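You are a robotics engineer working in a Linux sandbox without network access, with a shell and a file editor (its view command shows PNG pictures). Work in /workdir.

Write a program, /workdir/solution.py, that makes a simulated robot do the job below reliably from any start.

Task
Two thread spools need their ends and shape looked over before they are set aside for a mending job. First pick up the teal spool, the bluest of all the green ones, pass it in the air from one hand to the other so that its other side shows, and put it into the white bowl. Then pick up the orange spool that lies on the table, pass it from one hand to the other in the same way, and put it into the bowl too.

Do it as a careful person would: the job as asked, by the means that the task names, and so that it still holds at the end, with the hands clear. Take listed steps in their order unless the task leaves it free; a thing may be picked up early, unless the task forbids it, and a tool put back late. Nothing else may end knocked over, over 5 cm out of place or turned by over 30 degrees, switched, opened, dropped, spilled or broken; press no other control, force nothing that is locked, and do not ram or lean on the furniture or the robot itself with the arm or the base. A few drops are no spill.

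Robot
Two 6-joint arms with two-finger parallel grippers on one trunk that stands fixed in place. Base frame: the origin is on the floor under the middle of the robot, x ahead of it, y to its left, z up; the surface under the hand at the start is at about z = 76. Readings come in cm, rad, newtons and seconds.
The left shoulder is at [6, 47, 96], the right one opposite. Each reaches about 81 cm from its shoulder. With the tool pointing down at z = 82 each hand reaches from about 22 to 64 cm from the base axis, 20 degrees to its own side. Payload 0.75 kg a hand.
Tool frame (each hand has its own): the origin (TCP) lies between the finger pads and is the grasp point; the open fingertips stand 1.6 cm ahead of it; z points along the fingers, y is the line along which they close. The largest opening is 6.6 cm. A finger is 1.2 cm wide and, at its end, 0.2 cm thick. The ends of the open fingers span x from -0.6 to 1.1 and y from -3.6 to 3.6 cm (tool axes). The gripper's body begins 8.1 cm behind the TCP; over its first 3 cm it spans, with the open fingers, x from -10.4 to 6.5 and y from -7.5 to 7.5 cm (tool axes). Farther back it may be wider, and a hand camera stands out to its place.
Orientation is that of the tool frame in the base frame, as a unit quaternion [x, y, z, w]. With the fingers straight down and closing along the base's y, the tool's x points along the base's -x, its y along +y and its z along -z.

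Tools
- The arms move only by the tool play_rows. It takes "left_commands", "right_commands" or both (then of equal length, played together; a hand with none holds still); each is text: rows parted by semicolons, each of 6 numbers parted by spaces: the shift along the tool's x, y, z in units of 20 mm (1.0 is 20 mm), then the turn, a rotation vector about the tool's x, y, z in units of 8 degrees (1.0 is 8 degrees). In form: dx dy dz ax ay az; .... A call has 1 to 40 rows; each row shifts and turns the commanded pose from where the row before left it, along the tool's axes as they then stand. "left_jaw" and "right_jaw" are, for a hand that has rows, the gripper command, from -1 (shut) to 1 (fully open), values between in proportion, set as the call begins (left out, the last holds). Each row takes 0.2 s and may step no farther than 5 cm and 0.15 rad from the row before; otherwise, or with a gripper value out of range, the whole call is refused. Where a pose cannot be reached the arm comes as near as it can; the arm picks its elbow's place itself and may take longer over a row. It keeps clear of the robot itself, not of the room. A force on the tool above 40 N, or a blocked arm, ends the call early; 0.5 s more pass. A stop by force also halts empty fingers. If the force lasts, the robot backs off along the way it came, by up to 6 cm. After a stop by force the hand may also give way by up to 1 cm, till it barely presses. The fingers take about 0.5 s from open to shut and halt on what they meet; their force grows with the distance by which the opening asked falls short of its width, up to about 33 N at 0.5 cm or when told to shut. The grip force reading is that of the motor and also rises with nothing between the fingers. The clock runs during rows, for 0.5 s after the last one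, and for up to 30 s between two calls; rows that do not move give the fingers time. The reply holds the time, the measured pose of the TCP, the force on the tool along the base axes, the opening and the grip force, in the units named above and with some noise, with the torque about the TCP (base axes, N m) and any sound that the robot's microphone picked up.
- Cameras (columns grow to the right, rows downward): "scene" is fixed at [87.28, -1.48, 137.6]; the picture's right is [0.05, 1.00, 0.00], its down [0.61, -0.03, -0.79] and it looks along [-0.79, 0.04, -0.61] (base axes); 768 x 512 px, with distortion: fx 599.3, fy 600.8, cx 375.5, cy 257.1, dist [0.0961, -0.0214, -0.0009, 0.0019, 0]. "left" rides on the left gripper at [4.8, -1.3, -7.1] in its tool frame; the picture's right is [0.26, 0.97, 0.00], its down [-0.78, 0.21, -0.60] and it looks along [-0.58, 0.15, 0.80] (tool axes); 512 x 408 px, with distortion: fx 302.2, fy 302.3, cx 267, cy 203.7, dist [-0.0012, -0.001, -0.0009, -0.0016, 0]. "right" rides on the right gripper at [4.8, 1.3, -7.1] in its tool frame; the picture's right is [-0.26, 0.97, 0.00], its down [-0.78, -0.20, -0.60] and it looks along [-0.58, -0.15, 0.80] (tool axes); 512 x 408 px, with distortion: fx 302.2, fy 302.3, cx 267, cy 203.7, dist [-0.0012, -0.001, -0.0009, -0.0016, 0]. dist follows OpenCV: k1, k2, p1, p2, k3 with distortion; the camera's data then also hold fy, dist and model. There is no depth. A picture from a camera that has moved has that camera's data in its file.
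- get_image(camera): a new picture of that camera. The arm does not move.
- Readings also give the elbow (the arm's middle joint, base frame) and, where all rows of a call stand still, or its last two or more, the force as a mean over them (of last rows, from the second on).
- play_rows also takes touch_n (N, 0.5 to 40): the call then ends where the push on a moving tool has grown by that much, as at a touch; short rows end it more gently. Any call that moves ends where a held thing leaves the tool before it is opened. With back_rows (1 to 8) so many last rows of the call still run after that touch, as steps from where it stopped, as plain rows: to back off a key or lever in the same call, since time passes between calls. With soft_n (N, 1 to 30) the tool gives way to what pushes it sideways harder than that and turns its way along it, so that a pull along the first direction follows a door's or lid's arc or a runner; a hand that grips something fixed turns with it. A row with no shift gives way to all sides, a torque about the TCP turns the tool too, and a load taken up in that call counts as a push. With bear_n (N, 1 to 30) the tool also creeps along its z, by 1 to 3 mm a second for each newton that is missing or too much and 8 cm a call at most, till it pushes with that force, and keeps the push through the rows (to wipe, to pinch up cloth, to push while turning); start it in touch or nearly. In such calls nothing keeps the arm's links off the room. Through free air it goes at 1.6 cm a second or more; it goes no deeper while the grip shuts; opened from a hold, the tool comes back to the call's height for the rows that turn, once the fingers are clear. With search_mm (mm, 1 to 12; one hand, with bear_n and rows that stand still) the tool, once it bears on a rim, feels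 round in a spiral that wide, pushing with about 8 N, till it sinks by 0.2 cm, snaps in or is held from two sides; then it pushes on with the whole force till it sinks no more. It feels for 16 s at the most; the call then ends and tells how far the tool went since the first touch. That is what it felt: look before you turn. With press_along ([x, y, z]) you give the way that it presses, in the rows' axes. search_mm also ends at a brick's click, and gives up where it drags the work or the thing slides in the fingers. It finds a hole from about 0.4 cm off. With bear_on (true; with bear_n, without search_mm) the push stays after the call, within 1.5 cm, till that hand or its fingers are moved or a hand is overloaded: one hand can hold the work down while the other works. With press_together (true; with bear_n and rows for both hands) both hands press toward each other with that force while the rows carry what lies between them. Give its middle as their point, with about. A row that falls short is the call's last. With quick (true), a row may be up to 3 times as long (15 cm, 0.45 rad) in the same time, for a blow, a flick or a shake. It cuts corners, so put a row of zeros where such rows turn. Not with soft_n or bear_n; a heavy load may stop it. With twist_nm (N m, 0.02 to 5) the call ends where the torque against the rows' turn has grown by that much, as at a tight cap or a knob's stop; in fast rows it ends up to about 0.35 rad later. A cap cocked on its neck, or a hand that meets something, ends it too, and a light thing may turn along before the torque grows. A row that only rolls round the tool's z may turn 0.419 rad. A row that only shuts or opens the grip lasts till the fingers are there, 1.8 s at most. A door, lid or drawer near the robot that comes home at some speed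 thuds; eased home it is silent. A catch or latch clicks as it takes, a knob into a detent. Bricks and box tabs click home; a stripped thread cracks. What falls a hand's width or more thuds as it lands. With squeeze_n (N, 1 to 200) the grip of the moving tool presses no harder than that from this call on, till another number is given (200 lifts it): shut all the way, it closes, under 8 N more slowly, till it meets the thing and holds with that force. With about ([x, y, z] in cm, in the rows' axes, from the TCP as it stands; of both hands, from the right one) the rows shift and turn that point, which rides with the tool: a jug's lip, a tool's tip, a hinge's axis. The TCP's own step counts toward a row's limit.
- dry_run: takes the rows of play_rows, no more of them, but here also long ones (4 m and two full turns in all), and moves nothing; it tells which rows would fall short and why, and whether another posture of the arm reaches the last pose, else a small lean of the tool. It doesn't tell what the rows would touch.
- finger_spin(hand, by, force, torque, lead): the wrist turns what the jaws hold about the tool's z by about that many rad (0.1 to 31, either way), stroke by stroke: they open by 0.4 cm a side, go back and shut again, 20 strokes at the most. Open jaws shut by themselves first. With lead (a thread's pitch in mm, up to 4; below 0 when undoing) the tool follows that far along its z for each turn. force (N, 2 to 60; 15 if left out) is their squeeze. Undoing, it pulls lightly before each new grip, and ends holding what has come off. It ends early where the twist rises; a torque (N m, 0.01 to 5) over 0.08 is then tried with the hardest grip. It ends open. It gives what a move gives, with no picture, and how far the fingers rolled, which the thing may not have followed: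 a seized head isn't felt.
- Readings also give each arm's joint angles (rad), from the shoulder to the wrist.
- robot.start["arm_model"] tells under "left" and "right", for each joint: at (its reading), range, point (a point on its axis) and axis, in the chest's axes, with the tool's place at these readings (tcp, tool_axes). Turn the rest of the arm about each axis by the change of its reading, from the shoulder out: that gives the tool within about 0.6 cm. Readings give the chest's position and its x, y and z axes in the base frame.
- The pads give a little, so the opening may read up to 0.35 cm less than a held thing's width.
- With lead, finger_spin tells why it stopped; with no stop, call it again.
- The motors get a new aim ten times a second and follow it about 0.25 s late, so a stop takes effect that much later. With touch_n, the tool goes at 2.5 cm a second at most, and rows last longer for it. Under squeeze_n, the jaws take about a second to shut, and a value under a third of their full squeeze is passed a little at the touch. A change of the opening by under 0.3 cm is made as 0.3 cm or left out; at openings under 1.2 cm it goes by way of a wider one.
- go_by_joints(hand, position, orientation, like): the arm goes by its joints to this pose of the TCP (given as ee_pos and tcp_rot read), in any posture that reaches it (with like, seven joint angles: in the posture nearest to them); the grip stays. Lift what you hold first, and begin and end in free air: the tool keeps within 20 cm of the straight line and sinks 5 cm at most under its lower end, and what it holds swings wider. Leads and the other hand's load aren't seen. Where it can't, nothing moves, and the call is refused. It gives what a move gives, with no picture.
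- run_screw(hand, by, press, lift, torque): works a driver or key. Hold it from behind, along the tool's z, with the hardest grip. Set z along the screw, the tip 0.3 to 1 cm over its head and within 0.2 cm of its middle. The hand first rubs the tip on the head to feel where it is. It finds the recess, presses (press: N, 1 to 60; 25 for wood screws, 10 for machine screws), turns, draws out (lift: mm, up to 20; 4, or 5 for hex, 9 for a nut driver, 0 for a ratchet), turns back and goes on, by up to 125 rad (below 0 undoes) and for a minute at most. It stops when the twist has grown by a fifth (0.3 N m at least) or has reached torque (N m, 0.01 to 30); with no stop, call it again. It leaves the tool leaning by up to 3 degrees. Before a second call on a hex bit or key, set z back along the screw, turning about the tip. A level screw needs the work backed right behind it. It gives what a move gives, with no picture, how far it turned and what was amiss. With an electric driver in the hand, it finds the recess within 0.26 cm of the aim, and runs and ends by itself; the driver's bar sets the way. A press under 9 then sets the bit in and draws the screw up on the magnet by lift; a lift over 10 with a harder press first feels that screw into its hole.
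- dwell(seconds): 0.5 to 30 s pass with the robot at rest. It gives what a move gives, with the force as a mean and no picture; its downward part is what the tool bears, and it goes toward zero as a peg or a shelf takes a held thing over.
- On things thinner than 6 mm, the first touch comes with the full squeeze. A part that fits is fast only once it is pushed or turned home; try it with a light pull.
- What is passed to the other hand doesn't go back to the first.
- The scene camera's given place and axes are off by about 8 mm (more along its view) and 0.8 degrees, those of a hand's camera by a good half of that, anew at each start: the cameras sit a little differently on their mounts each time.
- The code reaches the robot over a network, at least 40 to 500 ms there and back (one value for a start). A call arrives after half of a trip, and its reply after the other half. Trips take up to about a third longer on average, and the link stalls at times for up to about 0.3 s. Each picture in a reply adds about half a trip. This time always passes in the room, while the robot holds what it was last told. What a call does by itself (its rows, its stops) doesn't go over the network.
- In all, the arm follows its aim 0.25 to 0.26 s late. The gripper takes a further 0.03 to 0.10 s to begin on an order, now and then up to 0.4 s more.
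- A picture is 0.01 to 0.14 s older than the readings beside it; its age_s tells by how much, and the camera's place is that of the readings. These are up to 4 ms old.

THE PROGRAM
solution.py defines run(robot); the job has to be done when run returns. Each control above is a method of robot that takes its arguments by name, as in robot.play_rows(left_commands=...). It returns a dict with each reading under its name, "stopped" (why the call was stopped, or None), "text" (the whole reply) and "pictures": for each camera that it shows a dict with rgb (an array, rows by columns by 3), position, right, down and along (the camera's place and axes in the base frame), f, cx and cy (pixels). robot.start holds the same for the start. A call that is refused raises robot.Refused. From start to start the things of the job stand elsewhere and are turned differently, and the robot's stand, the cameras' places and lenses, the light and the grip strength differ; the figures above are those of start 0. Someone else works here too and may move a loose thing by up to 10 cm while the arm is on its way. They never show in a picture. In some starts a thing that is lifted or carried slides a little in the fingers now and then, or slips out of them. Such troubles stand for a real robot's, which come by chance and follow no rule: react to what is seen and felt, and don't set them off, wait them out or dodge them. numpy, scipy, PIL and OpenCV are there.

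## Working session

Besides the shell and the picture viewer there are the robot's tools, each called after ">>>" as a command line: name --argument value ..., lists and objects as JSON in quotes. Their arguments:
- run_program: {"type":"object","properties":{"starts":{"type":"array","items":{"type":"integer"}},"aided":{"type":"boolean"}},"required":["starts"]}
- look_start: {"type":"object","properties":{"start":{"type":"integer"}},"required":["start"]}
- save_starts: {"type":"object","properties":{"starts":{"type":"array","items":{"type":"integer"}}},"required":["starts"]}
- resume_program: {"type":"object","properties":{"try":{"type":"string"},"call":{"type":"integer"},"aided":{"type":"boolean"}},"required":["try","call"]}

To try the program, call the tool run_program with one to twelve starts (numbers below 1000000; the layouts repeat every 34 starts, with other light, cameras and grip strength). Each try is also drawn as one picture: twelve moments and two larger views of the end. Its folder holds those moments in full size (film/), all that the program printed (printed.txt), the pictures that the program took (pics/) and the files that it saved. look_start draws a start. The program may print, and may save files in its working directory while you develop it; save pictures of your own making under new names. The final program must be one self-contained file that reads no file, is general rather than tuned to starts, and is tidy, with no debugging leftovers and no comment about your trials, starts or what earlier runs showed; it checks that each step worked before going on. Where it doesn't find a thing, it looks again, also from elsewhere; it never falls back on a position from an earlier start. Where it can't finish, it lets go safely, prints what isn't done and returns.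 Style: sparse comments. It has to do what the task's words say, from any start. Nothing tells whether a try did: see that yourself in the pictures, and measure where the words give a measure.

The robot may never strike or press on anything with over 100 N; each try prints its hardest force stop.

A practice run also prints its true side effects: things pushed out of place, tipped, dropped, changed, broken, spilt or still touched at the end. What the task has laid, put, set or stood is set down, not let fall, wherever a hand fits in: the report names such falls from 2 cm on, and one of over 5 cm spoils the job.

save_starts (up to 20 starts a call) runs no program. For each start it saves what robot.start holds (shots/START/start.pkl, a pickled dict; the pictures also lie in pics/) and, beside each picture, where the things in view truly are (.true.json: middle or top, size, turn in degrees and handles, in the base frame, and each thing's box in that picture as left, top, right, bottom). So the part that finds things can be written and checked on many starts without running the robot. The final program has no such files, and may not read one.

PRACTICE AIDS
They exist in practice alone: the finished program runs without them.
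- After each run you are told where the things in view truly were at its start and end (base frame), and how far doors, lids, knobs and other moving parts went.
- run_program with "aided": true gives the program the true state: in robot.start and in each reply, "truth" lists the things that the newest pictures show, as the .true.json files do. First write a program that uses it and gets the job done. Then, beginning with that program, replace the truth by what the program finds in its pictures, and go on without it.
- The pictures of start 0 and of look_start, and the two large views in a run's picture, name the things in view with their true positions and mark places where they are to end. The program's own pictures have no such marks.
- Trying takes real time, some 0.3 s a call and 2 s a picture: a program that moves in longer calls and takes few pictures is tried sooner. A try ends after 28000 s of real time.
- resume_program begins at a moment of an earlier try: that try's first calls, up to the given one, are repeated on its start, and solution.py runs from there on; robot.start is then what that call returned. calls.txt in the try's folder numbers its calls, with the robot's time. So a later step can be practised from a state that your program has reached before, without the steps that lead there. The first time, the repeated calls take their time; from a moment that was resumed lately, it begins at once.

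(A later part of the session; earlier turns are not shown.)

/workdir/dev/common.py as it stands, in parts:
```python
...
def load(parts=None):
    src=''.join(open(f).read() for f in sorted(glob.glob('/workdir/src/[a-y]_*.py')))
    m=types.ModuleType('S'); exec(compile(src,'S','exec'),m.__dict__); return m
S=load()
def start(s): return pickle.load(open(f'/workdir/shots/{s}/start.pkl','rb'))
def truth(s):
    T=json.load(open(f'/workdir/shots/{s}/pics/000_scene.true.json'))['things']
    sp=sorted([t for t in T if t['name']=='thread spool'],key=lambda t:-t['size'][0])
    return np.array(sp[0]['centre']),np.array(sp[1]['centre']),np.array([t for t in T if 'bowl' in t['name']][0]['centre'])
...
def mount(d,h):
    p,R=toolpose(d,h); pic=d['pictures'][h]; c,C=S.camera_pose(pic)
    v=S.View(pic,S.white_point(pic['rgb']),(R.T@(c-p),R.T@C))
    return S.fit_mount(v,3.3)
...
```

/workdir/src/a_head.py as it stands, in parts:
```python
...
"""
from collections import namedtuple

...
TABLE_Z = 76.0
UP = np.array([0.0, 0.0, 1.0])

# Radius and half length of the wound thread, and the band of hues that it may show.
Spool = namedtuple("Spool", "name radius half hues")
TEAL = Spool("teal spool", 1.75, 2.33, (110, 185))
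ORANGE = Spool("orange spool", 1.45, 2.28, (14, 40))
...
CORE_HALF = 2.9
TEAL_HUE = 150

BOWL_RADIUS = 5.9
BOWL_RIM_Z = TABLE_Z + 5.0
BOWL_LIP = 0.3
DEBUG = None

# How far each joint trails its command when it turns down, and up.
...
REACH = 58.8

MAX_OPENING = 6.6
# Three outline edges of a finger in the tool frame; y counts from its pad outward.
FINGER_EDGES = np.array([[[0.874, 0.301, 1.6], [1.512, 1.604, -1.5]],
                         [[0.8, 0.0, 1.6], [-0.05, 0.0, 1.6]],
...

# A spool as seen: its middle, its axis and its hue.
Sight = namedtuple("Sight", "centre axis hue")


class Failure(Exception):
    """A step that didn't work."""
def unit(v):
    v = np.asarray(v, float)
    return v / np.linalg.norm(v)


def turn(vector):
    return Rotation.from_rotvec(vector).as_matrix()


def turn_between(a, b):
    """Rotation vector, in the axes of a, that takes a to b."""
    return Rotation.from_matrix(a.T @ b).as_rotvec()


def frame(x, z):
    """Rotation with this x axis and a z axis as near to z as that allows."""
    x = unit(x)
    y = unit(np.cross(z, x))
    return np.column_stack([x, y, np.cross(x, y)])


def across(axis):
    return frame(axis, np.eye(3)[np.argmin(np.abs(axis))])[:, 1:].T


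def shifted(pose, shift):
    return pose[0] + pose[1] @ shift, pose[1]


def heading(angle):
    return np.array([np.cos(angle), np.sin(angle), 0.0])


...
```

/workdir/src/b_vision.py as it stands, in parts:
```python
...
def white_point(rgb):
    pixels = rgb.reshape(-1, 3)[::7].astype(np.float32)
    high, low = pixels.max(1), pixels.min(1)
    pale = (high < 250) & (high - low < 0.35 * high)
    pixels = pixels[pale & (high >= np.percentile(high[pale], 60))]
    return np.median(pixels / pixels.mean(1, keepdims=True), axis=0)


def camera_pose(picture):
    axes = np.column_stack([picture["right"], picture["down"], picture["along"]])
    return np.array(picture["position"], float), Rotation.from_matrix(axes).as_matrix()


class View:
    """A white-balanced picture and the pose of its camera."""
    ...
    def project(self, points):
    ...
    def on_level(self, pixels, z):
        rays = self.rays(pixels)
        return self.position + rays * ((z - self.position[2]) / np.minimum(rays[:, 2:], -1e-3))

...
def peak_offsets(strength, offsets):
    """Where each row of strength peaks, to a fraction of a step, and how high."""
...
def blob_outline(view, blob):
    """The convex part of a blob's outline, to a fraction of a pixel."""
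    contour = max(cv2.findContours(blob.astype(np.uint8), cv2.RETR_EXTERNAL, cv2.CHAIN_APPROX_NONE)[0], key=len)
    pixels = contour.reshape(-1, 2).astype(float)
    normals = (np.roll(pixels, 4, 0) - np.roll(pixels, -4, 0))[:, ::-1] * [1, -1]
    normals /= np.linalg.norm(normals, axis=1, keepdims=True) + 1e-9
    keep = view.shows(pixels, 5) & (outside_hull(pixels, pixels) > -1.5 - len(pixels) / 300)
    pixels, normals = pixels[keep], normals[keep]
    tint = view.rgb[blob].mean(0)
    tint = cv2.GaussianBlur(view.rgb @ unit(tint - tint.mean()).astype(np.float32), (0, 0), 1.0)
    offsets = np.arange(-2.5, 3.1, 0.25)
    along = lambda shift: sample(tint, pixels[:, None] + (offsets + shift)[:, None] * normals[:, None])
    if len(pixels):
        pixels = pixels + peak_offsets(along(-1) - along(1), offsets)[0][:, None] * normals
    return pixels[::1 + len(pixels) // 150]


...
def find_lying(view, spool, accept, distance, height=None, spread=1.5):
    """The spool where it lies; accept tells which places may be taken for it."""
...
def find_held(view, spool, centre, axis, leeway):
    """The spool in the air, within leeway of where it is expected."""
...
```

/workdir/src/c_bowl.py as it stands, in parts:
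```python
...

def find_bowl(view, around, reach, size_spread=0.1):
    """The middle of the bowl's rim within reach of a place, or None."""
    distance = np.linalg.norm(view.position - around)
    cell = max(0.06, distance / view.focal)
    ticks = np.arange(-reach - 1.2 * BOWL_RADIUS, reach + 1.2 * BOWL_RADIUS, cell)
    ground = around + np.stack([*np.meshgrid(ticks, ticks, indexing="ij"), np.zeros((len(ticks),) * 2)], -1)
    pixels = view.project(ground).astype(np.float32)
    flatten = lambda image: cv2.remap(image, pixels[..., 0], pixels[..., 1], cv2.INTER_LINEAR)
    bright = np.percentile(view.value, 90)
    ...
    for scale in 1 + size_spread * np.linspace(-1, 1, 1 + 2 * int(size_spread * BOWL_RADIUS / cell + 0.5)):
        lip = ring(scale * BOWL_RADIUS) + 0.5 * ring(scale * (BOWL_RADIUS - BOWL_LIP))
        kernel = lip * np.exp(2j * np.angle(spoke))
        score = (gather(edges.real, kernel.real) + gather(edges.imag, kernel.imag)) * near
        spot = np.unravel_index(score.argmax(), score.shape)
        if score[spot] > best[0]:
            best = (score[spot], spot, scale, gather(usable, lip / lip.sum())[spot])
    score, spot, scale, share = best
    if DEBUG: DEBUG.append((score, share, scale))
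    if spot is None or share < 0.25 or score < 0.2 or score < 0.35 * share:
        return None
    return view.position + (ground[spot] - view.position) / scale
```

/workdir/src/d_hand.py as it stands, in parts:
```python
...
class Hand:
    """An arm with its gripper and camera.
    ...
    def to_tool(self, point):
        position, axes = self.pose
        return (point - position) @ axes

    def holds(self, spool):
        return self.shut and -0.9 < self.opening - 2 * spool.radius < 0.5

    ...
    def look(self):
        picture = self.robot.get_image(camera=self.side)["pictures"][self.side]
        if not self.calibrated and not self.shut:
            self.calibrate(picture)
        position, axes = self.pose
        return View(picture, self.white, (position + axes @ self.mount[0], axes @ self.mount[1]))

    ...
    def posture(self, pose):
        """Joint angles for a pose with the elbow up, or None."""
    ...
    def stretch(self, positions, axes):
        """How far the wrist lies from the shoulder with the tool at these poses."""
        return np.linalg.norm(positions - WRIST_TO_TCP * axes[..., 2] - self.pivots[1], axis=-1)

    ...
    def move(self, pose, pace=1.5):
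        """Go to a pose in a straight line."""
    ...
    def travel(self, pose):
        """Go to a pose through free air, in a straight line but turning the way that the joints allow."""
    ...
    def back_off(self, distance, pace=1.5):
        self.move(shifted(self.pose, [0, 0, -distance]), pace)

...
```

```bash
cd /workdir; python3 - <<'E'
s=open('src/a_head.py').read()
s=s.replace("""UP = np.array([0.0, 0.0, 1.0])
""","""UP = np.array([0.0, 0.0, 1.0])
DOWNWARD = np.diag([-1.0, 1.0, -1.0])
""")
s=s.replace("""TEAL_HUE = 150
""","""TEAL_HUE = 150
SURE_TEAL_HUE = 155
""")
s=s.replace("""BOWL_RIM_Z = TABLE_Z + 5.0
BOWL_LIP = 0.3
DEBUG = None
""","""BOWL_HEIGHT = 5.0
BOWL_LIP = 0.3
# Radii of the bowl's inside and their heights.
BOWL_PROFILE = ([2.4, 3.8, 4.6, 5.1, 5.45, 5.65], [0.75, 1.15, 1.7, 2.6, 3.85, 5.1])
""")
s=s.replace("""MAX_OPENING = 6.6
""","""MAX_OPENING = 6.6
PAD_X = 0.33
""")
s=s.replace('''Sight = namedtuple("Sight", "centre axis hue")
''','''Sight = namedtuple("Sight", "centre axis hue")
# How a hand takes a spool: its lean, how far from the middle, and how far ahead of the TCP the axis lies.
Grip = namedtuple("Grip", "lean offset depth")
''')
open('src/a_head.py','w').write(s)
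s=open('src/c_bowl.py').read()
s=s.replace("def find_bowl(view, around, reach, size_spread=0.1):","def find_bowl(view, around, reach, size_spread, least_score):")
s=s.replace("""    if DEBUG: DEBUG.append((score, share, scale))
    if spot is None or share < 0.25 or score < 0.2 or score < 0.35 * share:
""","""    note('bowl score %.2f share %.2f scale %.2f' % (score, share or 0, scale or 0))  # DEV
    if score < least_score or score < 0.35 * share:
""")
s=s.rstrip('\n')+'\n\n\n'
open('src/c_bowl.py','w').write(s)
s=open('src/b_vision.py').read()
s=s.replace("peak_offsets(along(-1) - along(1), offsets)[0][:, None] * normals","(peak_offsets(along(-1) - along(1), offsets)[0][:, None] + 0.3) * normals")
open('src/b_vision.py','w').write(s)
E
cat > src/e_plan.py <<'E'
# ---------------------------------------------------------------- planning

def hand_points(opening):
    """Points on the outside of the fingers and of the gripper's body, in the tool frame."""
    fingers = [(x, side * (opening / 2 + 0.3 + 0.42 * back), 1.6 - back)
               for back in (0, 0.7, 1.4, 2.1, 2.8, 3.5, 4.2, 5, 6, 7.5) for side in (-1, 1)
               for x in (-0.09 - 0.36 * back, 0.87 + 0.21 * back)]
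    body = [(x, side * y, z) for side in (-1, 1) for x, y, z in (
        (-10.4, 3.5, -8.1), (-6.5, 3.5, -8.1), (-2.5, 7.5, -8.1), (2.5, 7.5, -8.1), (6.5, 2.5, -7), (6.5, 0, -7))]
    return np.array(fingers + body)


def ground(points, bowl, contents, margin):
    """Height of the table, the bowl or a spool in it under each point; the bowl is widened by margin."""
    points = points - bowl
    radius = np.hypot(points[..., 0], points[..., 1])
    height = np.interp(radius + margin, *BOWL_PROFILE) * (radius < BOWL_RADIUS + margin) - BOWL_HEIGHT
    for spool, sight in contents.items():
        local = (points - sight.centre) @ frame(sight.axis * [1, 1, 0], UP)
        along, aside = np.abs(local[..., 0]), np.abs(local[..., 1])
        girth = np.where(along < spool.half, spool.radius, 0.7 * (along < CORE_HALF))
        top = sight.centre[2] + np.sqrt(np.maximum(girth ** 2 - aside ** 2, 0))
        height = np.where(aside < girth, np.maximum(height, top), height)
    return bowl[2] + height


def grip_pose(sight, approach, grip):
    axes = frame(sight.axis, approach) @ grip.lean
    return sight.centre + grip.offset * sight.axis - axes @ [PAD_X, 0, grip.depth], axes


def grip_depth(spool):
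    return 2.1 - spool.radius


def reach_opening(spool):
    return 2 * spool.radius + 2.4


def plan_pick(hand, spool, sight, bowl, contents):
    """The best way to take a lying spool by one end: (cost, sight with its axis toward that end, grip)."""
    points = hand_points(reach_opening(spool))
    bowl = np.r_[bowl[:2], TABLE_Z + BOWL_HEIGHT]
    level = TABLE_Z + spool.radius if np.linalg.norm((sight.centre - bowl)[:2]) > BOWL_RADIUS else TABLE_Z + spool.radius + 0.8
    options = []
    for way, pitch, roll in itertools.product((1, -1), range(-30, 50, 5), range(-20, 25, 5)):
        turned = sight._replace(axis=way * sight.axis)
        grip = Grip(turn(np.radians([0, -pitch, 0])) @ turn(np.radians([roll, 0, 0])), 1.4, grip_depth(spool))
        position, axes = grip_pose(turned, -UP, grip)
        if hand.stretch(position + np.array([0 * UP, 10 * UP, axes @ HOVER]), axes).max() > REACH:
            continue
        body = position + points @ axes.T + (level - sight.centre[2]) * UP
        overlap = np.max(ground(body, bowl, contents, 0.6) + 0.3 - body[:, 2])
        rise = np.clip(overlap, 0, 0.5)
        cost = (max(pitch, -2 * pitch) / 25 + abs(roll) / 10 + 2 * rise + 5 * np.clip(overlap - rise, 0, 2)
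                + 0.2 * np.linalg.norm(turn_between(hand.pose[1], axes)))
        options.append((cost, turned, grip._replace(depth=grip.depth + rise)))
    for cost, turned, grip in sorted(options, key=lambda option: option[0]):
        if hand.posture(grip_pose(turned, -UP, grip)) is not None:
            return cost, turned, grip
    return np.inf, None, None


def release_attitudes():
    return [turn(np.radians([0, 0, yaw])) @ DOWNWARD @ turn(np.radians([roll, pitch, 0]))
            for yaw in range(0, 360, 20) for roll in (-24, -12, 0, 12, 24) for pitch in (-24, -12, 0, 12)]


def plan_release(hand, spool, held, bowl, contents, attitudes):
    """The tool's pose that brings the held spool lowest in the bowl with the fingers free to open."""
    rings = np.linspace(0, 2 * np.pi, 12, endpoint=False)
    ring = np.column_stack([np.cos(rings), np.sin(rings)]) @ across(held.axis)
    points = np.vstack([hand_points(2 * spool.radius + RELEASE_GAP) - held.centre]
                       + [spool.radius * ring + along * held.axis for along in np.linspace(-1, 1, 5) * (spool.half - 0.1)]
                       + [0.6 * ring[::3] + end * CORE_HALF * held.axis for end in (-1, 1)])
    ticks = np.arange(-3.6, 3.7, 0.6 if len(attitudes) > 1 else 0.2)
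    spots = bowl + np.array([(x, y, 0) for x in ticks for y in ticks if np.hypot(x, y) < 3.7])
    # A first spool goes a little aside, to leave room for the second.
    wanted = bowl + [0, 0 if contents else 1.2 * hand.outward, 0]
    options = []
    for axes in attitudes:
        body = points @ axes.T
        centres = spots.copy()
        centres[:, 2] = np.max(ground(spots[:, None] + body, bowl, contents, 0.4) - body[:, 2], axis=1)
        positions = centres + RELEASE_HEIGHT * UP - axes @ held.centre
        cost = (centres[:, 2] + 0.25 * np.linalg.norm(spots - wanted, axis=1) * (0.2 if contents else 1)
                + 1.2 * np.arccos(np.clip(-axes[2, 2], -1, 1)) + 0.25 * (1 + axes[0, 0])
                + 5 * np.maximum(hand.stretch(positions + 7 * UP, axes) - REACH, 0))
        options.append((cost.min(), (positions[cost.argmin()], axes)))
    for cost, pose in sorted(options, key=lambda option: option[0])[:20]:
        if hand.posture(pose) is not None:
            return pose
    raise Failure(f"the {hand.side} hand can't reach into the bowl")


E
cat > src/f_job.py <<'E'
# ---------------------------------------------------------------- the job

def on_table(point):
    return 20 < point[0] < 72 and abs(point[1]) < 45


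def close_in(hand, sight, find, aim, stations):
    """Bring the open fingers round a spool, looking at each station till the hand stands right."""
    for shift, tolerance in stations:
        for attempt in range(5):
            hand.move(shifted(aim(sight), shift), 1.0)
            seen = find(hand.look(), sight)
            if seen is None:
                raise Failure("it isn't where it was")
            sight = seen._replace(axis=seen.axis * np.sign(seen.axis @ sight.axis))
            miss = hand.to_tool(shifted(aim(sight), shift)[0])
            note('station', shift, 'miss', miss, 'centre', sight.centre, 'axis', sight.axis @ hand.pose[1], 'hue %.0f' % sight.hue)  # DEV
            if np.all(np.abs(miss) < np.array(tolerance) * (1 + 0.25 * attempt)):
                break
        else:
            raise Failure(f"the {hand.side} hand didn't settle at it")


class Job:
    def __init__(self, robot):
        self.robot = robot
        readings = dict(robot.start)
        self.hands = [Hand(robot, side, readings) for side in ("left", "right")]
        self.white = white_point(robot.start["pictures"]["scene"]["rgb"])
        self.bowl = None
        # The spools in the bowl, placed from the middle of its rim.
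        self.contents = {}
        # The hand that the current spool has been passed to, and the free place where it lay.
        self.taker = None
        self.origin = None

    def other(self, hand):
        return self.hands[hand is self.hands[0]]

    def park(self, hand):
        place = np.array([31, 36 * hand.outward, 98])
        if np.linalg.norm(hand.pose[0] - place) > 4:
            hand.travel((place, DOWNWARD))

    def scene(self):
        picture = self.robot.get_image(camera="scene")["pictures"]["scene"]
        return View(picture, self.white, camera_pose(picture))

    def views(self):
        """The table from one place after another."""
        yield self.scene()
        for hand in self.hands:
            self.park(hand)
        yield self.scene()
        for hand in self.hands:
            for x, y, yaw in ((27, 8, 0), (36, 18, -50 * hand.outward)):
                hand.travel((np.array([x, y * hand.outward, 102]), turn(np.radians([0, 0, yaw])) @ DOWNWARD))
                yield hand.look()
            self.park(hand)

    def search_bowl(self):
        for view in self.views():
            bowl = find_bowl(view, np.array([38, 0, TABLE_Z + BOWL_HEIGHT]), 24, 0.08, 0.48)
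            if bowl is not None:
                self.bowl = view.on_level(view.project(bowl), TABLE_Z + BOWL_HEIGHT)[0]
                note('bowl from afar', self.bowl)  # DEV
                return
        raise Failure("the bowl wasn't found")

    def search(self, spool):
        """Look till the spool is seen; a green one of doubtful hue is compared with all other views."""
        sights = []
        for view in self.views():
            sight = find_lying(view, spool, on_table, np.linalg.norm(view.position - [45, 0, TABLE_Z]))
            note('search', sight)  # DEV
            if sight is not None:
                sights.append(sight._replace(centre=view.on_level(view.project(sight.centre), TABLE_Z + spool.radius)[0]))
                if spool is not TEAL or sight.hue >= SURE_TEAL_HUE:
                    break
        if not sights:
            raise Failure("it wasn't found")
        return max(sights, key=lambda sight: sight.hue)

    def confirm_hold(self, hand, spool):
        if not hand.holds(spool):
            raise Failure(f"it isn't in the {hand.side} hand")

    def in_hand(self, hand, spool, view=None):
        """The held spool in the hand's tool frame."""
        self.confirm_hold(hand, spool)
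        position, axes = hand.pose
        sight = find_held(view or hand.look(), spool, position + axes @ [-1, 0, 0.5], axes[:, 0], 3)
        if sight is None:
            raise Failure(f"it can't be made out in the {hand.side} hand")
        note('in hand', hand.side, hand.to_tool(sight.centre), sight.axis @ axes, hand.opening)  # DEV
        return Sight(hand.to_tool(sight.centre) * [1, 0, 1], unit(sight.axis @ axes * [1, 0, 1]), sight.hue)

    def pick(self, spool, hands):
        self.search_bowl()
        sight = self.search(spool)
        plans = []
        for hand in hands:
            cost, turned, grip = plan_pick(hand, spool, sight, self.bowl, self.contents)
            shortfall = self.other(hand).stretch(self.bowl, DOWNWARD) - REACH
            plans.append((cost + 0.2 * max(shortfall, 0), hand, turned, grip))
        note('plans', [round(p[0], 2) for p in plans])  # DEV
        cost, hand, sight, grip = min(plans, key=lambda plan: plan[0])
        if grip is None:
            raise Failure("it lies out of reach")
        self.park(self.other(hand))
        hand.grip(reach_opening(spool))
        hand.travel(shifted(grip_pose(sight, -UP, grip), HOVER))

        def find(view, known, leeway=2.5):
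            near = lambda point: np.linalg.norm((point - known.centre)[:2]) < leeway
            return find_lying(view, spool, near, np.linalg.norm(view.position - known.centre), known.centre[2])

        seen = find(hand.look(), sight, 6)
        note('hover', hand.side, seen)  # DEV
        if seen is None:
            raise Failure("it isn't where it was")
        cost, sight, grip = plan_pick(hand, spool, seen, self.bowl + seen.centre - sight.centre, self.contents)
        if grip is None:
            raise Failure("it lies out of reach")
        note('grip', np.degrees(turn_between(np.eye(3), grip.lean)), grip.depth, 'cost %.2f' % cost)  # DEV
        aim = lambda sight: grip_pose(sight, -UP, grip)
        if np.linalg.norm(turn_between(hand.pose[1], aim(sight)[1])) > 0.4:
            hand.travel(shifted(aim(sight), HOVER))
        close_in(hand, sight, find, aim, [([0.5, 0, -4.2], [1.2, 0.9, 1.2]), ([0, 0, 0], [0.3, 0.6, 0.3])])
        self.origin = hand.pose
        hand.grip(0)
        self.confirm_hold(hand, spool)
        hand.move((hand.pose[0] + 10 * UP, hand.pose[1]))
        self.confirm_hold(hand, spool)
        return hand

    def pass_over(self, spool, giver):
        """The hands meet face to face, each at one end of the spool."""
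        taker = self.other(giver)
        meeting = np.array([np.clip(self.bowl[0] + 9, 41, 47), 0, 93])
        toward_giver = np.array([0, giver.outward, 0])
        held = self.in_hand(giver, spool)
        axes = frame([-1, 0, 0], -toward_giver) @ frame(held.axis, [0, 0, 1]).T
        giver.travel((meeting - axes @ held.centre, axes))

        def aim(sight):
            taken = ([PAD_X, 0, held.centre[2]] - held.centre) @ held.axis
            offset = np.clip(2.8 - taken + 0.9 * abs(held.axis[2]), 1.1, 1.9)
            level = sight._replace(axis=unit(sight.axis * [1, 0, 1]))
            return grip_pose(level, toward_giver, Grip(np.eye(3), offset, grip_depth(spool) - 0.15))

        def find(view, known, leeway=2.5):
            self.confirm_hold(giver, spool)
            return find_held(view, spool, known.centre, known.axis, leeway)

        sight = Sight(meeting, np.array([1.0, 0, 0]), held.hue)
        taker.grip(MAX_OPENING)
        taker.travel(shifted(aim(sight), [3, 0, -12]))
        sight = find(taker.look(), sight, 10)
        note('standoff', sight)  # DEV
        if sight is None:
            raise Failure(f"the {taker.side} hand doesn't see it")
        held = self.in_hand(giver, spool)
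        close_in(taker, sight, find, aim, [([0.6, 0, -4.5], [0.5, 0.8, 1.0]), ([0, 0, 0], [0.3, 0.4, 0.35])])
        taker.grip(0)
        note('both', giver.opening, taker.opening)  # DEV
        self.confirm_hold(taker, spool)
        giver.grip(MAX_OPENING)
        self.confirm_hold(taker, spool)
        self.taker = taker
        giver.back_off(8)

    def see_bowl(self, view, reach):
        """Take the bowl and what lies in it from a hand's view."""
        bowl = find_bowl(view, self.bowl, reach, 0.1, 0.2)
        note('bowl seen', bowl)  # DEV
        if bowl is None:
            raise Failure("the bowl isn't where it was")
        self.bowl = bowl
        for spool in self.contents:
            sight = self.in_bowl(view, spool)
            if sight is not None:
                self.contents[spool] = sight

    def in_bowl(self, view, spool):
        depth = BOWL_HEIGHT - BOWL_PROFILE[1][0] - spool.radius
        within = lambda point: np.linalg.norm((point - self.bowl)[:2]) < BOWL_RADIUS - 1
        sight = find_lying(view, spool, within, np.linalg.norm(view.position - self.bowl) + depth,
                           self.bowl[2] - depth, 0.7)
        note('in bowl', spool.name, sight and (sight.centre - self.bowl, sight.axis, round(sight.hue)))  # DEV
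        return sight and sight._replace(centre=np.r_[(sight.centre - self.bowl)[:2], -depth])

    def put(self, spool, hand):
        self.park(self.other(hand))
        held = self.in_hand(hand, spool)
        axes = plan_release(hand, spool, held, self.bowl, self.contents, release_attitudes())[1]
        hand.travel(shifted((self.bowl, axes), [0, 0, -10]))
        view = hand.look()
        held = self.in_hand(hand, spool, view)
        self.see_bowl(view, 12)

        position, axes = plan_release(hand, spool, held, self.bowl, self.contents, release_attitudes())
        hand.travel((np.r_[position[:2], self.bowl[2] + 4], axes))
        view = hand.look()
        held = self.in_hand(hand, spool, view)
        self.see_bowl(view, 3)
        position, axes = plan_release(hand, spool, held, self.bowl, self.contents, [axes])
        note('release at', position + axes @ held.centre - self.bowl, 'x', axes[:, 0], 'z', axes[:, 2])  # DEV
        hand.move((np.r_[position[:2], self.bowl[2] + 3], axes), 1.0)
        hand.move((position + UP, axes), 1.0)
        hand.move((position, axes), 0.5)
        note('release miss', hand.pose[0] - position)  # DEV
        snap(hand)  # DEV
        self.confirm_hold(hand, spool)
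        hand.grip(2 * spool.radius + RELEASE_GAP)
        snap(hand)  # DEV
        hand.back_off(6, 0.8)
        hand.grip(MAX_OPENING)
        hand.move(shifted((self.bowl, axes), [2, 0, -10]))
        view = hand.look()
        self.see_bowl(view, 4)
        sight = self.in_bowl(view, spool)
        if sight is None:
            raise Failure("it isn't seen in the bowl")
        self.contents[spool] = sight

    def regroup(self, spool):
        """After a step that failed: free the hands from the table, the bowl and each other."""
        keeper = next((hand for hand in [self.taker, *self.hands] if hand and hand.holds(spool)), None)
        for hand in self.hands:
            position, axes = hand.pose
            if hand is not keeper:
                if hand.shut:
                    hand.grip(reach_opening(spool))
                if position[2] < TABLE_Z + 10 or abs(axes[2, 2]) < 0.4:
                    hand.back_off(8)
            elif position[2] < TABLE_Z + 10:
                hand.move((position + 8 * UP, axes))

    def bring(self, spool):
        """Pick, pass and put one spool, taking up again where a step fails."""
        self.taker = None
        for attempt in range(ATTEMPTS):
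            try:
                if attempt:
                    self.regroup(spool)
                holder = next((hand for hand in self.hands if hand.holds(spool)), None)
                holder = holder or self.pick(spool, [self.taker] if self.taker else self.hands)
                if self.taker is None:
                    self.pass_over(spool, holder)
                self.put(spool, self.taker)
                return True
            except Failure as failure:
                print(f"{spool.name}: {failure}")
        return False


def run(robot):
    job = Job(robot)
    for spool in (TEAL, ORANGE):
        if not job.bring(spool):
            print("not done")
            break
    for hand in job.hands:
        job.park(hand)
E
python3 - <<'E'
s=open('/workdir/src/a_head.py').read()
s=s.replace("from collections import","import itertools\nfrom collections import")
s=s.replace("""# A spool as seen""","""HOVER = np.array([2.5, 0.0, -11.0])
RELEASE_GAP = 0.7
RELEASE_HEIGHT = 0.3
ATTEMPTS = 8

# A spool as seen""")
open('/workdir/src/a_head.py','w').write(s)
E
cat > src/z_dev.py <<'E'


# ---- development only
import pickle, time
np.set_printoptions(precision=2, suppress=True, linewidth=200)
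_state = {"log": [], "calls": 0, "file": None, "t": 0}


def note(*a):
    f = _state["file"]
    if f:
        print("[%d t=%.0f]" % (_state["calls"], _state["t"]), *a, file=f, flush=True)


def snap(hand):
    hand.look()


class _Spy:
    def __init__(self, robot):
        self._r = robot
        self.start, self.Refused = robot.start, robot.Refused

    def __getattr__(self, name):
        f = getattr(self._r, name)

        def call(**kw):
            r = f(**kw)
            _state["calls"] += 1
            _state["t"] = r.get("time_s", _state["t"])
            _state["log"].append(dict(r, _call=name, _args=kw))
            if r.get("stopped"):
                note("STOP", r["stopped"])
            for line in r["text"].split("\n"):
                if "sound" in line or "heard" in line:
                    note("SOUND", line)
            if "truth" in r and name == "get_image":
                note("   truth", kw["camera"], [(t["name"][:6], t["centre"]) for t in r["truth"] if t["name"] in ("thread spool", "damping bowl")])
            return r
        return call


_run = run
_print = print


def print(*a, **k):
    _print(*a, **k)
    if "file" not in k:
        note("PRINT", *a)


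def run(robot):
    _state["file"] = open("notes.txt", "w")
    _state["log"].append(robot.start)
    try:
        _run(_Spy(robot))
    finally:
        note("END")
        pickle.dump(_state["log"], open("log.pkl", "wb"))
E
cat > build.sh <<'E'
#!/bin/bash
# usage: build.sh dev|final
cd /workdir
if [ "$1" = final ]; then cat src/[a-y]_*.py | grep -v '# DEV$' > solution.py; else cat src/[a-z]_*.py > solution.py; fi
python3 -m py_compile solution.py && wc -l solution.py
E
chmod +x build.sh; ./build.sh dev
sed -i "s#m=types.ModuleType('S'); #m=types.ModuleType('S'); m.note=lambda *a:None; #" dev/common.py
cat > dev/t_plan.py <<'E'
from common import *
class R: pass
r=R(); r.start=start(0); rd=dict(r.start)
H=[S.Hand(r,s,rd) for s in('left','right')]
ax=S.heading(np.radians(30))
for s in (0,3,6,18,26):
    t,o,b=truth(s); b=np.r_[b[:2],81]
    for sp,c in((S.TEAL,t),(S.ORANGE,o)):
        for h in H:
            t0=time.time(); cost,si,g=S.plan_pick(h,sp,S.Sight(c,ax,0),b,{})
            print(s,sp.name,h.side,'%.2f'%cost,g and (si.axis,np.degrees(S.turn_between(np.eye(3),g.lean)),round(g.depth,2)),'%.2fs'%(time.time()-t0))
    for h in H:
        held=S.Sight(np.array([-1.07,0,0.2]),np.array([1.,0,0]),0)
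        t0=time.time(); p,A=S.plan_release(h,S.TEAL,held,b,{},S.release_attitudes()); c=p+A@held.centre-b
        print('  teal',h.side,c,A[:,0],A[:,2],'%.2fs'%(time.time()-t0))
        held=S.Sight(np.array([-1.07,0,0.5]),np.array([1.,0,0]),0)
        for cc in (c*[1,1,0],np.zeros(3)):
            t0=time.time(); p,B=S.plan_release(h,S.ORANGE,held,b,{S.TEAL:S.Sight(cc+[0,0,-2.5],A[:,0],0)},S.release_attitudes())
            print('    orange',p+B@held.centre-b,B[:,0],B[:,2],'%.2fs'%(time.time()-t0))
E
cd dev; python3 t_plan.py
```

```text
976 solution.py
0 teal spool left inf None 0.02s
0 teal spool right 0.10 (array([-0.87, -0.5 , -0.  ]), array([0., 0., 0.]), np.float64(0.35)) 0.03s
0 orange spool left 0.11 (array([-0.87, -0.5 , -0.  ]), array([0., 0., 0.]), np.float64(0.65)) 0.03s
0 orange spool right 0.93 (array([-0.87, -0.5 , -0.  ]), array([  0., -20.,   0.]), np.float64(0.65)) 0.02s
  teal left [ 0.    0.6  -2.06] [-0.94 -0.34  0.  ] [ 0.  0. -1.] 0.17s
    orange [-0.6 -1.8  0.2] [-0.94 -0.34  0.  ] [ 0.  0. -1.] 0.25s
    orange [-0.6   2.4   0.01] [-0.76 -0.61  0.21] [-0.03 -0.29 -0.96] 0.24s
  teal right [ 0.   -0.6  -2.06] [-0.94  0.34  0.  ] [ 0.  0. -1.] 0.17s
    orange [ 1.8   1.8  -0.05] [-0.76  0.61  0.21] [-0.03  0.29 -0.96] 0.25s
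    orange [-0.6  -2.4   0.01] [-0.76  0.61  0.21] [-0.03  0.29 -0.96] 0.25s
3 teal spool left 4.07 (array([-0.87, -0.5 , -0.  ]), array([ 14.91, -14.91,   1.96]), np.float64(0.85)) 0.02s
3 teal spool right 0.10 (array([-0.87, -0.5 , -0.  ]), array([0., 0., 0.]), np.float64(0.35)) 0.03s
3 orange spool left 0.11 (array([-0.87, -0.5 , -0.  ]), array([0., 0., 0.]), np.float64(0.65)) 0.03s
3 orange spool right 3.11 (array([-0.87, -0.5 , -0.  ]), array([ -9.77, -29.92,  -2.62]), np.float64(1.02)) 0.02s
  teal left [ 0.    0.6  -2.06] [-0.94 -0.34  0.  ] [ 0.  0. -1.] 0.17s
    orange [-0.6 -1.8  0.2] [-0.94 -0.34  0.  ] [ 0.  0. -1.] 0.25s
    orange [-0.6   2.4   0.01] [-0.76 -0.61  0.21] [-0.03 -0.29 -0.96] 0.25s
  teal right [ 0.6  -0.6  -1.93] [-0.77  0.64  0.  ] [ 0.13  0.16 -0.98] 0.17s
    orange [-0.6  -2.4   0.18] [-0.77  0.64  0.  ] [ 0.13  0.16 -0.98] 0.25s
    orange [-0.6  -2.4   0.19] [-0.77  0.64  0.  ] [ 0.13  0.16 -0.98] 0.24s
6 teal spool left inf None 0.02s
6 teal spool right 0.10 (array([-0.87, -0.5 , -0.  ]), array([0., 0., 0.]), np.float64(0.35)) 0.03s
6 orange spool left 3.52 (array([-0.87, -0.5 , -0.  ]), array([14.96, -9.94,  1.31]), np.float64(1.15)) 0.02s
6 orange spool right 0.93 (array([-0.87, -0.5 , -0.  ]), array([  0., -20.,   0.]), np.float64(0.65)) 0.02s
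  teal left [ 0.    0.6  -2.06] [-0.94 -0.34  0.  ] [ 0.  0. -1.] 0.17s
    orange [-0.6 -1.8  0.2] [-0.94 -0.34  0.  ] [ 0.  0. -1.] 0.24s
    orange [-0.6   2.4   0.01] [-0.76 -0.61  0.21] [-0.03 -0.29 -0.96] 0.24s
  teal right [ 0.   -0.6  -1.72] [-0.51  0.84  0.21] [ 0.08  0.28 -0.96] 0.17s
    orange [-1.8  -1.8   0.18] [-0.19  0.96  0.21] [ 0.17  0.24 -0.96] 0.25s
    orange [-1.8  -1.8   0.01] [-0.19  0.96  0.21] [ 0.17  0.24 -0.96] 0.25s
18 teal spool left inf None 0.02s
18 teal spool right 0.10 (array([-0.87, -0.5 , -0.  ]), array([0., 0., 0.]), np.float64(0.35)) 0.03s
18 orange spool left 4.39 (array([-0.87, -0.5 , -0.  ]), array([20.,  0.,  0.]), np.float64(1.15)) 0.02s
18 orange spool right 0.10 (array([-0.87, -0.5 , -0.  ]), array([0., 0., 0.]), np.float64(0.65)) 0.03s
  teal left [ 0.6   0.6  -1.93] [-0.77 -0.64  0.  ] [ 0.13 -0.16 -0.98] 0.17s
    orange [-0.6   2.4   0.18] [-0.77 -0.64  0.  ] [ 0.13 -0.16 -0.98] 0.24s
    orange [-0.6   2.4   0.19] [-0.77 -0.64  0.  ] [ 0.13 -0.16 -0.98] 0.25s
  teal right [ 0.   -0.6  -2.06] [-0.94  0.34  0.  ] [ 0.  0. -1.] 0.17s
    orange [-0.6  1.8  0.2] [-0.94  0.34  0.  ] [ 0.  0. -1.] 0.24s
    orange [-0.6  -2.4   0.01] [-0.76  0.61  0.21] [-0.03  0.29 -0.96] 0.25s
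26 teal spool left inf None 0.02s
26 teal spool right 0.51 (array([-0.87, -0.5 , -0.  ]), array([  0., -10.,   0.]), np.float64(0.35)) 0.02s
26 orange spool left 0.11 (array([-0.87, -0.5 , -0.  ]), array([0., 0., 0.]), np.float64(0.65)) 0.03s
26 orange spool right 6.59 (array([-0.87, -0.5 , -0.  ]), array([-19.37, -34.64,  -6.11]), np.float64(1.15)) 0.02s
  teal left [ 0.    0.6  -2.06] [-0.94 -0.34  0.  ] [ 0.  0. -1.] 0.17s
    orange [-0.6 -1.8  0.2] [-0.94 -0.34  0.  ] [ 0.  0. -1.] 0.25s
    orange [-0.6   2.4   0.01] [-0.76 -0.61  0.21] [-0.03 -0.29 -0.96] 0.24s
  teal right [ 1.2   0.6  -1.69] [-0.94  0.34  0.  ] [ 0.14  0.38 -0.91] 0.17s
    orange [ 0.   -2.4  -0.19] [-0.76  0.61  0.21] [-0.03  0.29 -0.96] 0.24s
    orange [-0.6  -2.4   0.01] [-0.76  0.61  0.21] [-0.03  0.29 -0.96] 0.24s
```

>>> run_program --starts '[0]' --aided true

```text
start 0: the program ran to its end; ended at 187 s after 129 calls; force stops 1, the hardest at 40 N; side effects: none; picture: runs/006_start0/film.png
truly, at the start (base frame, cm): thread spool middle [44.6, -8.4, 77.8], turned -60.0 degrees; damping bowl middle [32.9, 3.1, 78.6], turned -79.0 degrees; thread spool middle [44.5, 5.5, 77.4], turned -60.0 degrees; button middle [54.7, -21.2, 76.6], turned -90.0 degrees; button middle [55.8, -23.9, 76.6], turned -40.0 degrees; moss green thread spool middle [56.8, 17.8, 77.5], turned 34.0 degrees; button tray middle [57.0, -25.0, 76.9], turned -87.0 degrees; button middle [58.9, -21.6, 76.6], turned 60.0 degrees; button middle [54.9, -28.7, 76.6], turned 10.0 degrees; button middle [57.4, -26.2, 76.6], turned 110.0 degrees; forest green thread spool middle [59.6, 19.5, 77.5], turned 33.0 degrees; forest green thread spool middle [60.1, 9.4, 77.5], turned 33.0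 degrees; taped bottle green thread spool middle [60.9, 1.6, 77.7], turned 34.0 degrees; leaf green thread spool middle [64.0, -3.1, 77.7], turned 33.0 degrees; button middle [59.2, -28.8, 76.6], turned 160.0 degrees; lint roller middle [61.9, 29.6, 78.5], turned 1.0 degrees
truly, at the end (base frame, cm): thread spool middle [32.5, 3.4, 78.5], turned -77.0 degrees; damping bowl middle [32.7, 2.4, 78.6], turned -79.0 degrees; thread spool middle [34.5, 0.2, 81.0], turned -122.0 degrees; tailors chalk middle [55.2, -36.9, 76.3], turned -70.0 degrees; button middle [54.9, -28.7, 76.6], turned 10.0 degrees; felt patch middle [57.0, 38.5, 76.1], turned -85.0 degrees; lint roller middle [61.9, 29.6, 78.5], turned 1.0 degrees; button middle [55.8, -23.9, 76.6], turned -40.0 degrees; button middle [57.4, -26.2, 76.6], turned 110.0 degrees; button tray middle [57.0, -25.0, 76.9], turned -87.0 degrees; button middle [59.2, -28.8, 76.6], turned 160.0 degrees; moss green thread spool middle [56.8, 17.8, 77.5], turned 34.0 degrees; tape dispenser middle [67.0, -38.0, 78.7], turned -8.0 degrees; sticky tape roll middle [69.2, -38.3, 80.5], turned -8.0 degrees; sponge middle [66.5, -47.0, 77.6]
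truly, parts that move: lint roller drum turns from 0 (shut) to 360 (open) degrees: 0 at the start, 0 to 0 on the way, 0 at the end; snap press lever turns from 0 (shut) to 32 (open) degrees: -0 at the start, -0 to -0 on the way, -0 at the end; press ram slides from 0 (shut) to 39 (open) mm: -0 at the start, -0 to -0 on the way, -0 at the end
teal spool: it isn't where it was
orange spool: the right hand was stopped (stopped in row 26 (right hand): the force on the tool passed its limit at 40 N (the readings are from after the stop); the commanded pose is now the measured one)
orange spool: it isn't seen in the bowl
orange spool: it isn't where it was
orange spool: it isn't where it was
orange spool: it isn't where it was
orange spool: it isn't where it was
orange spool: it isn't where it was
orange spool: it isn't where it was
not done
```

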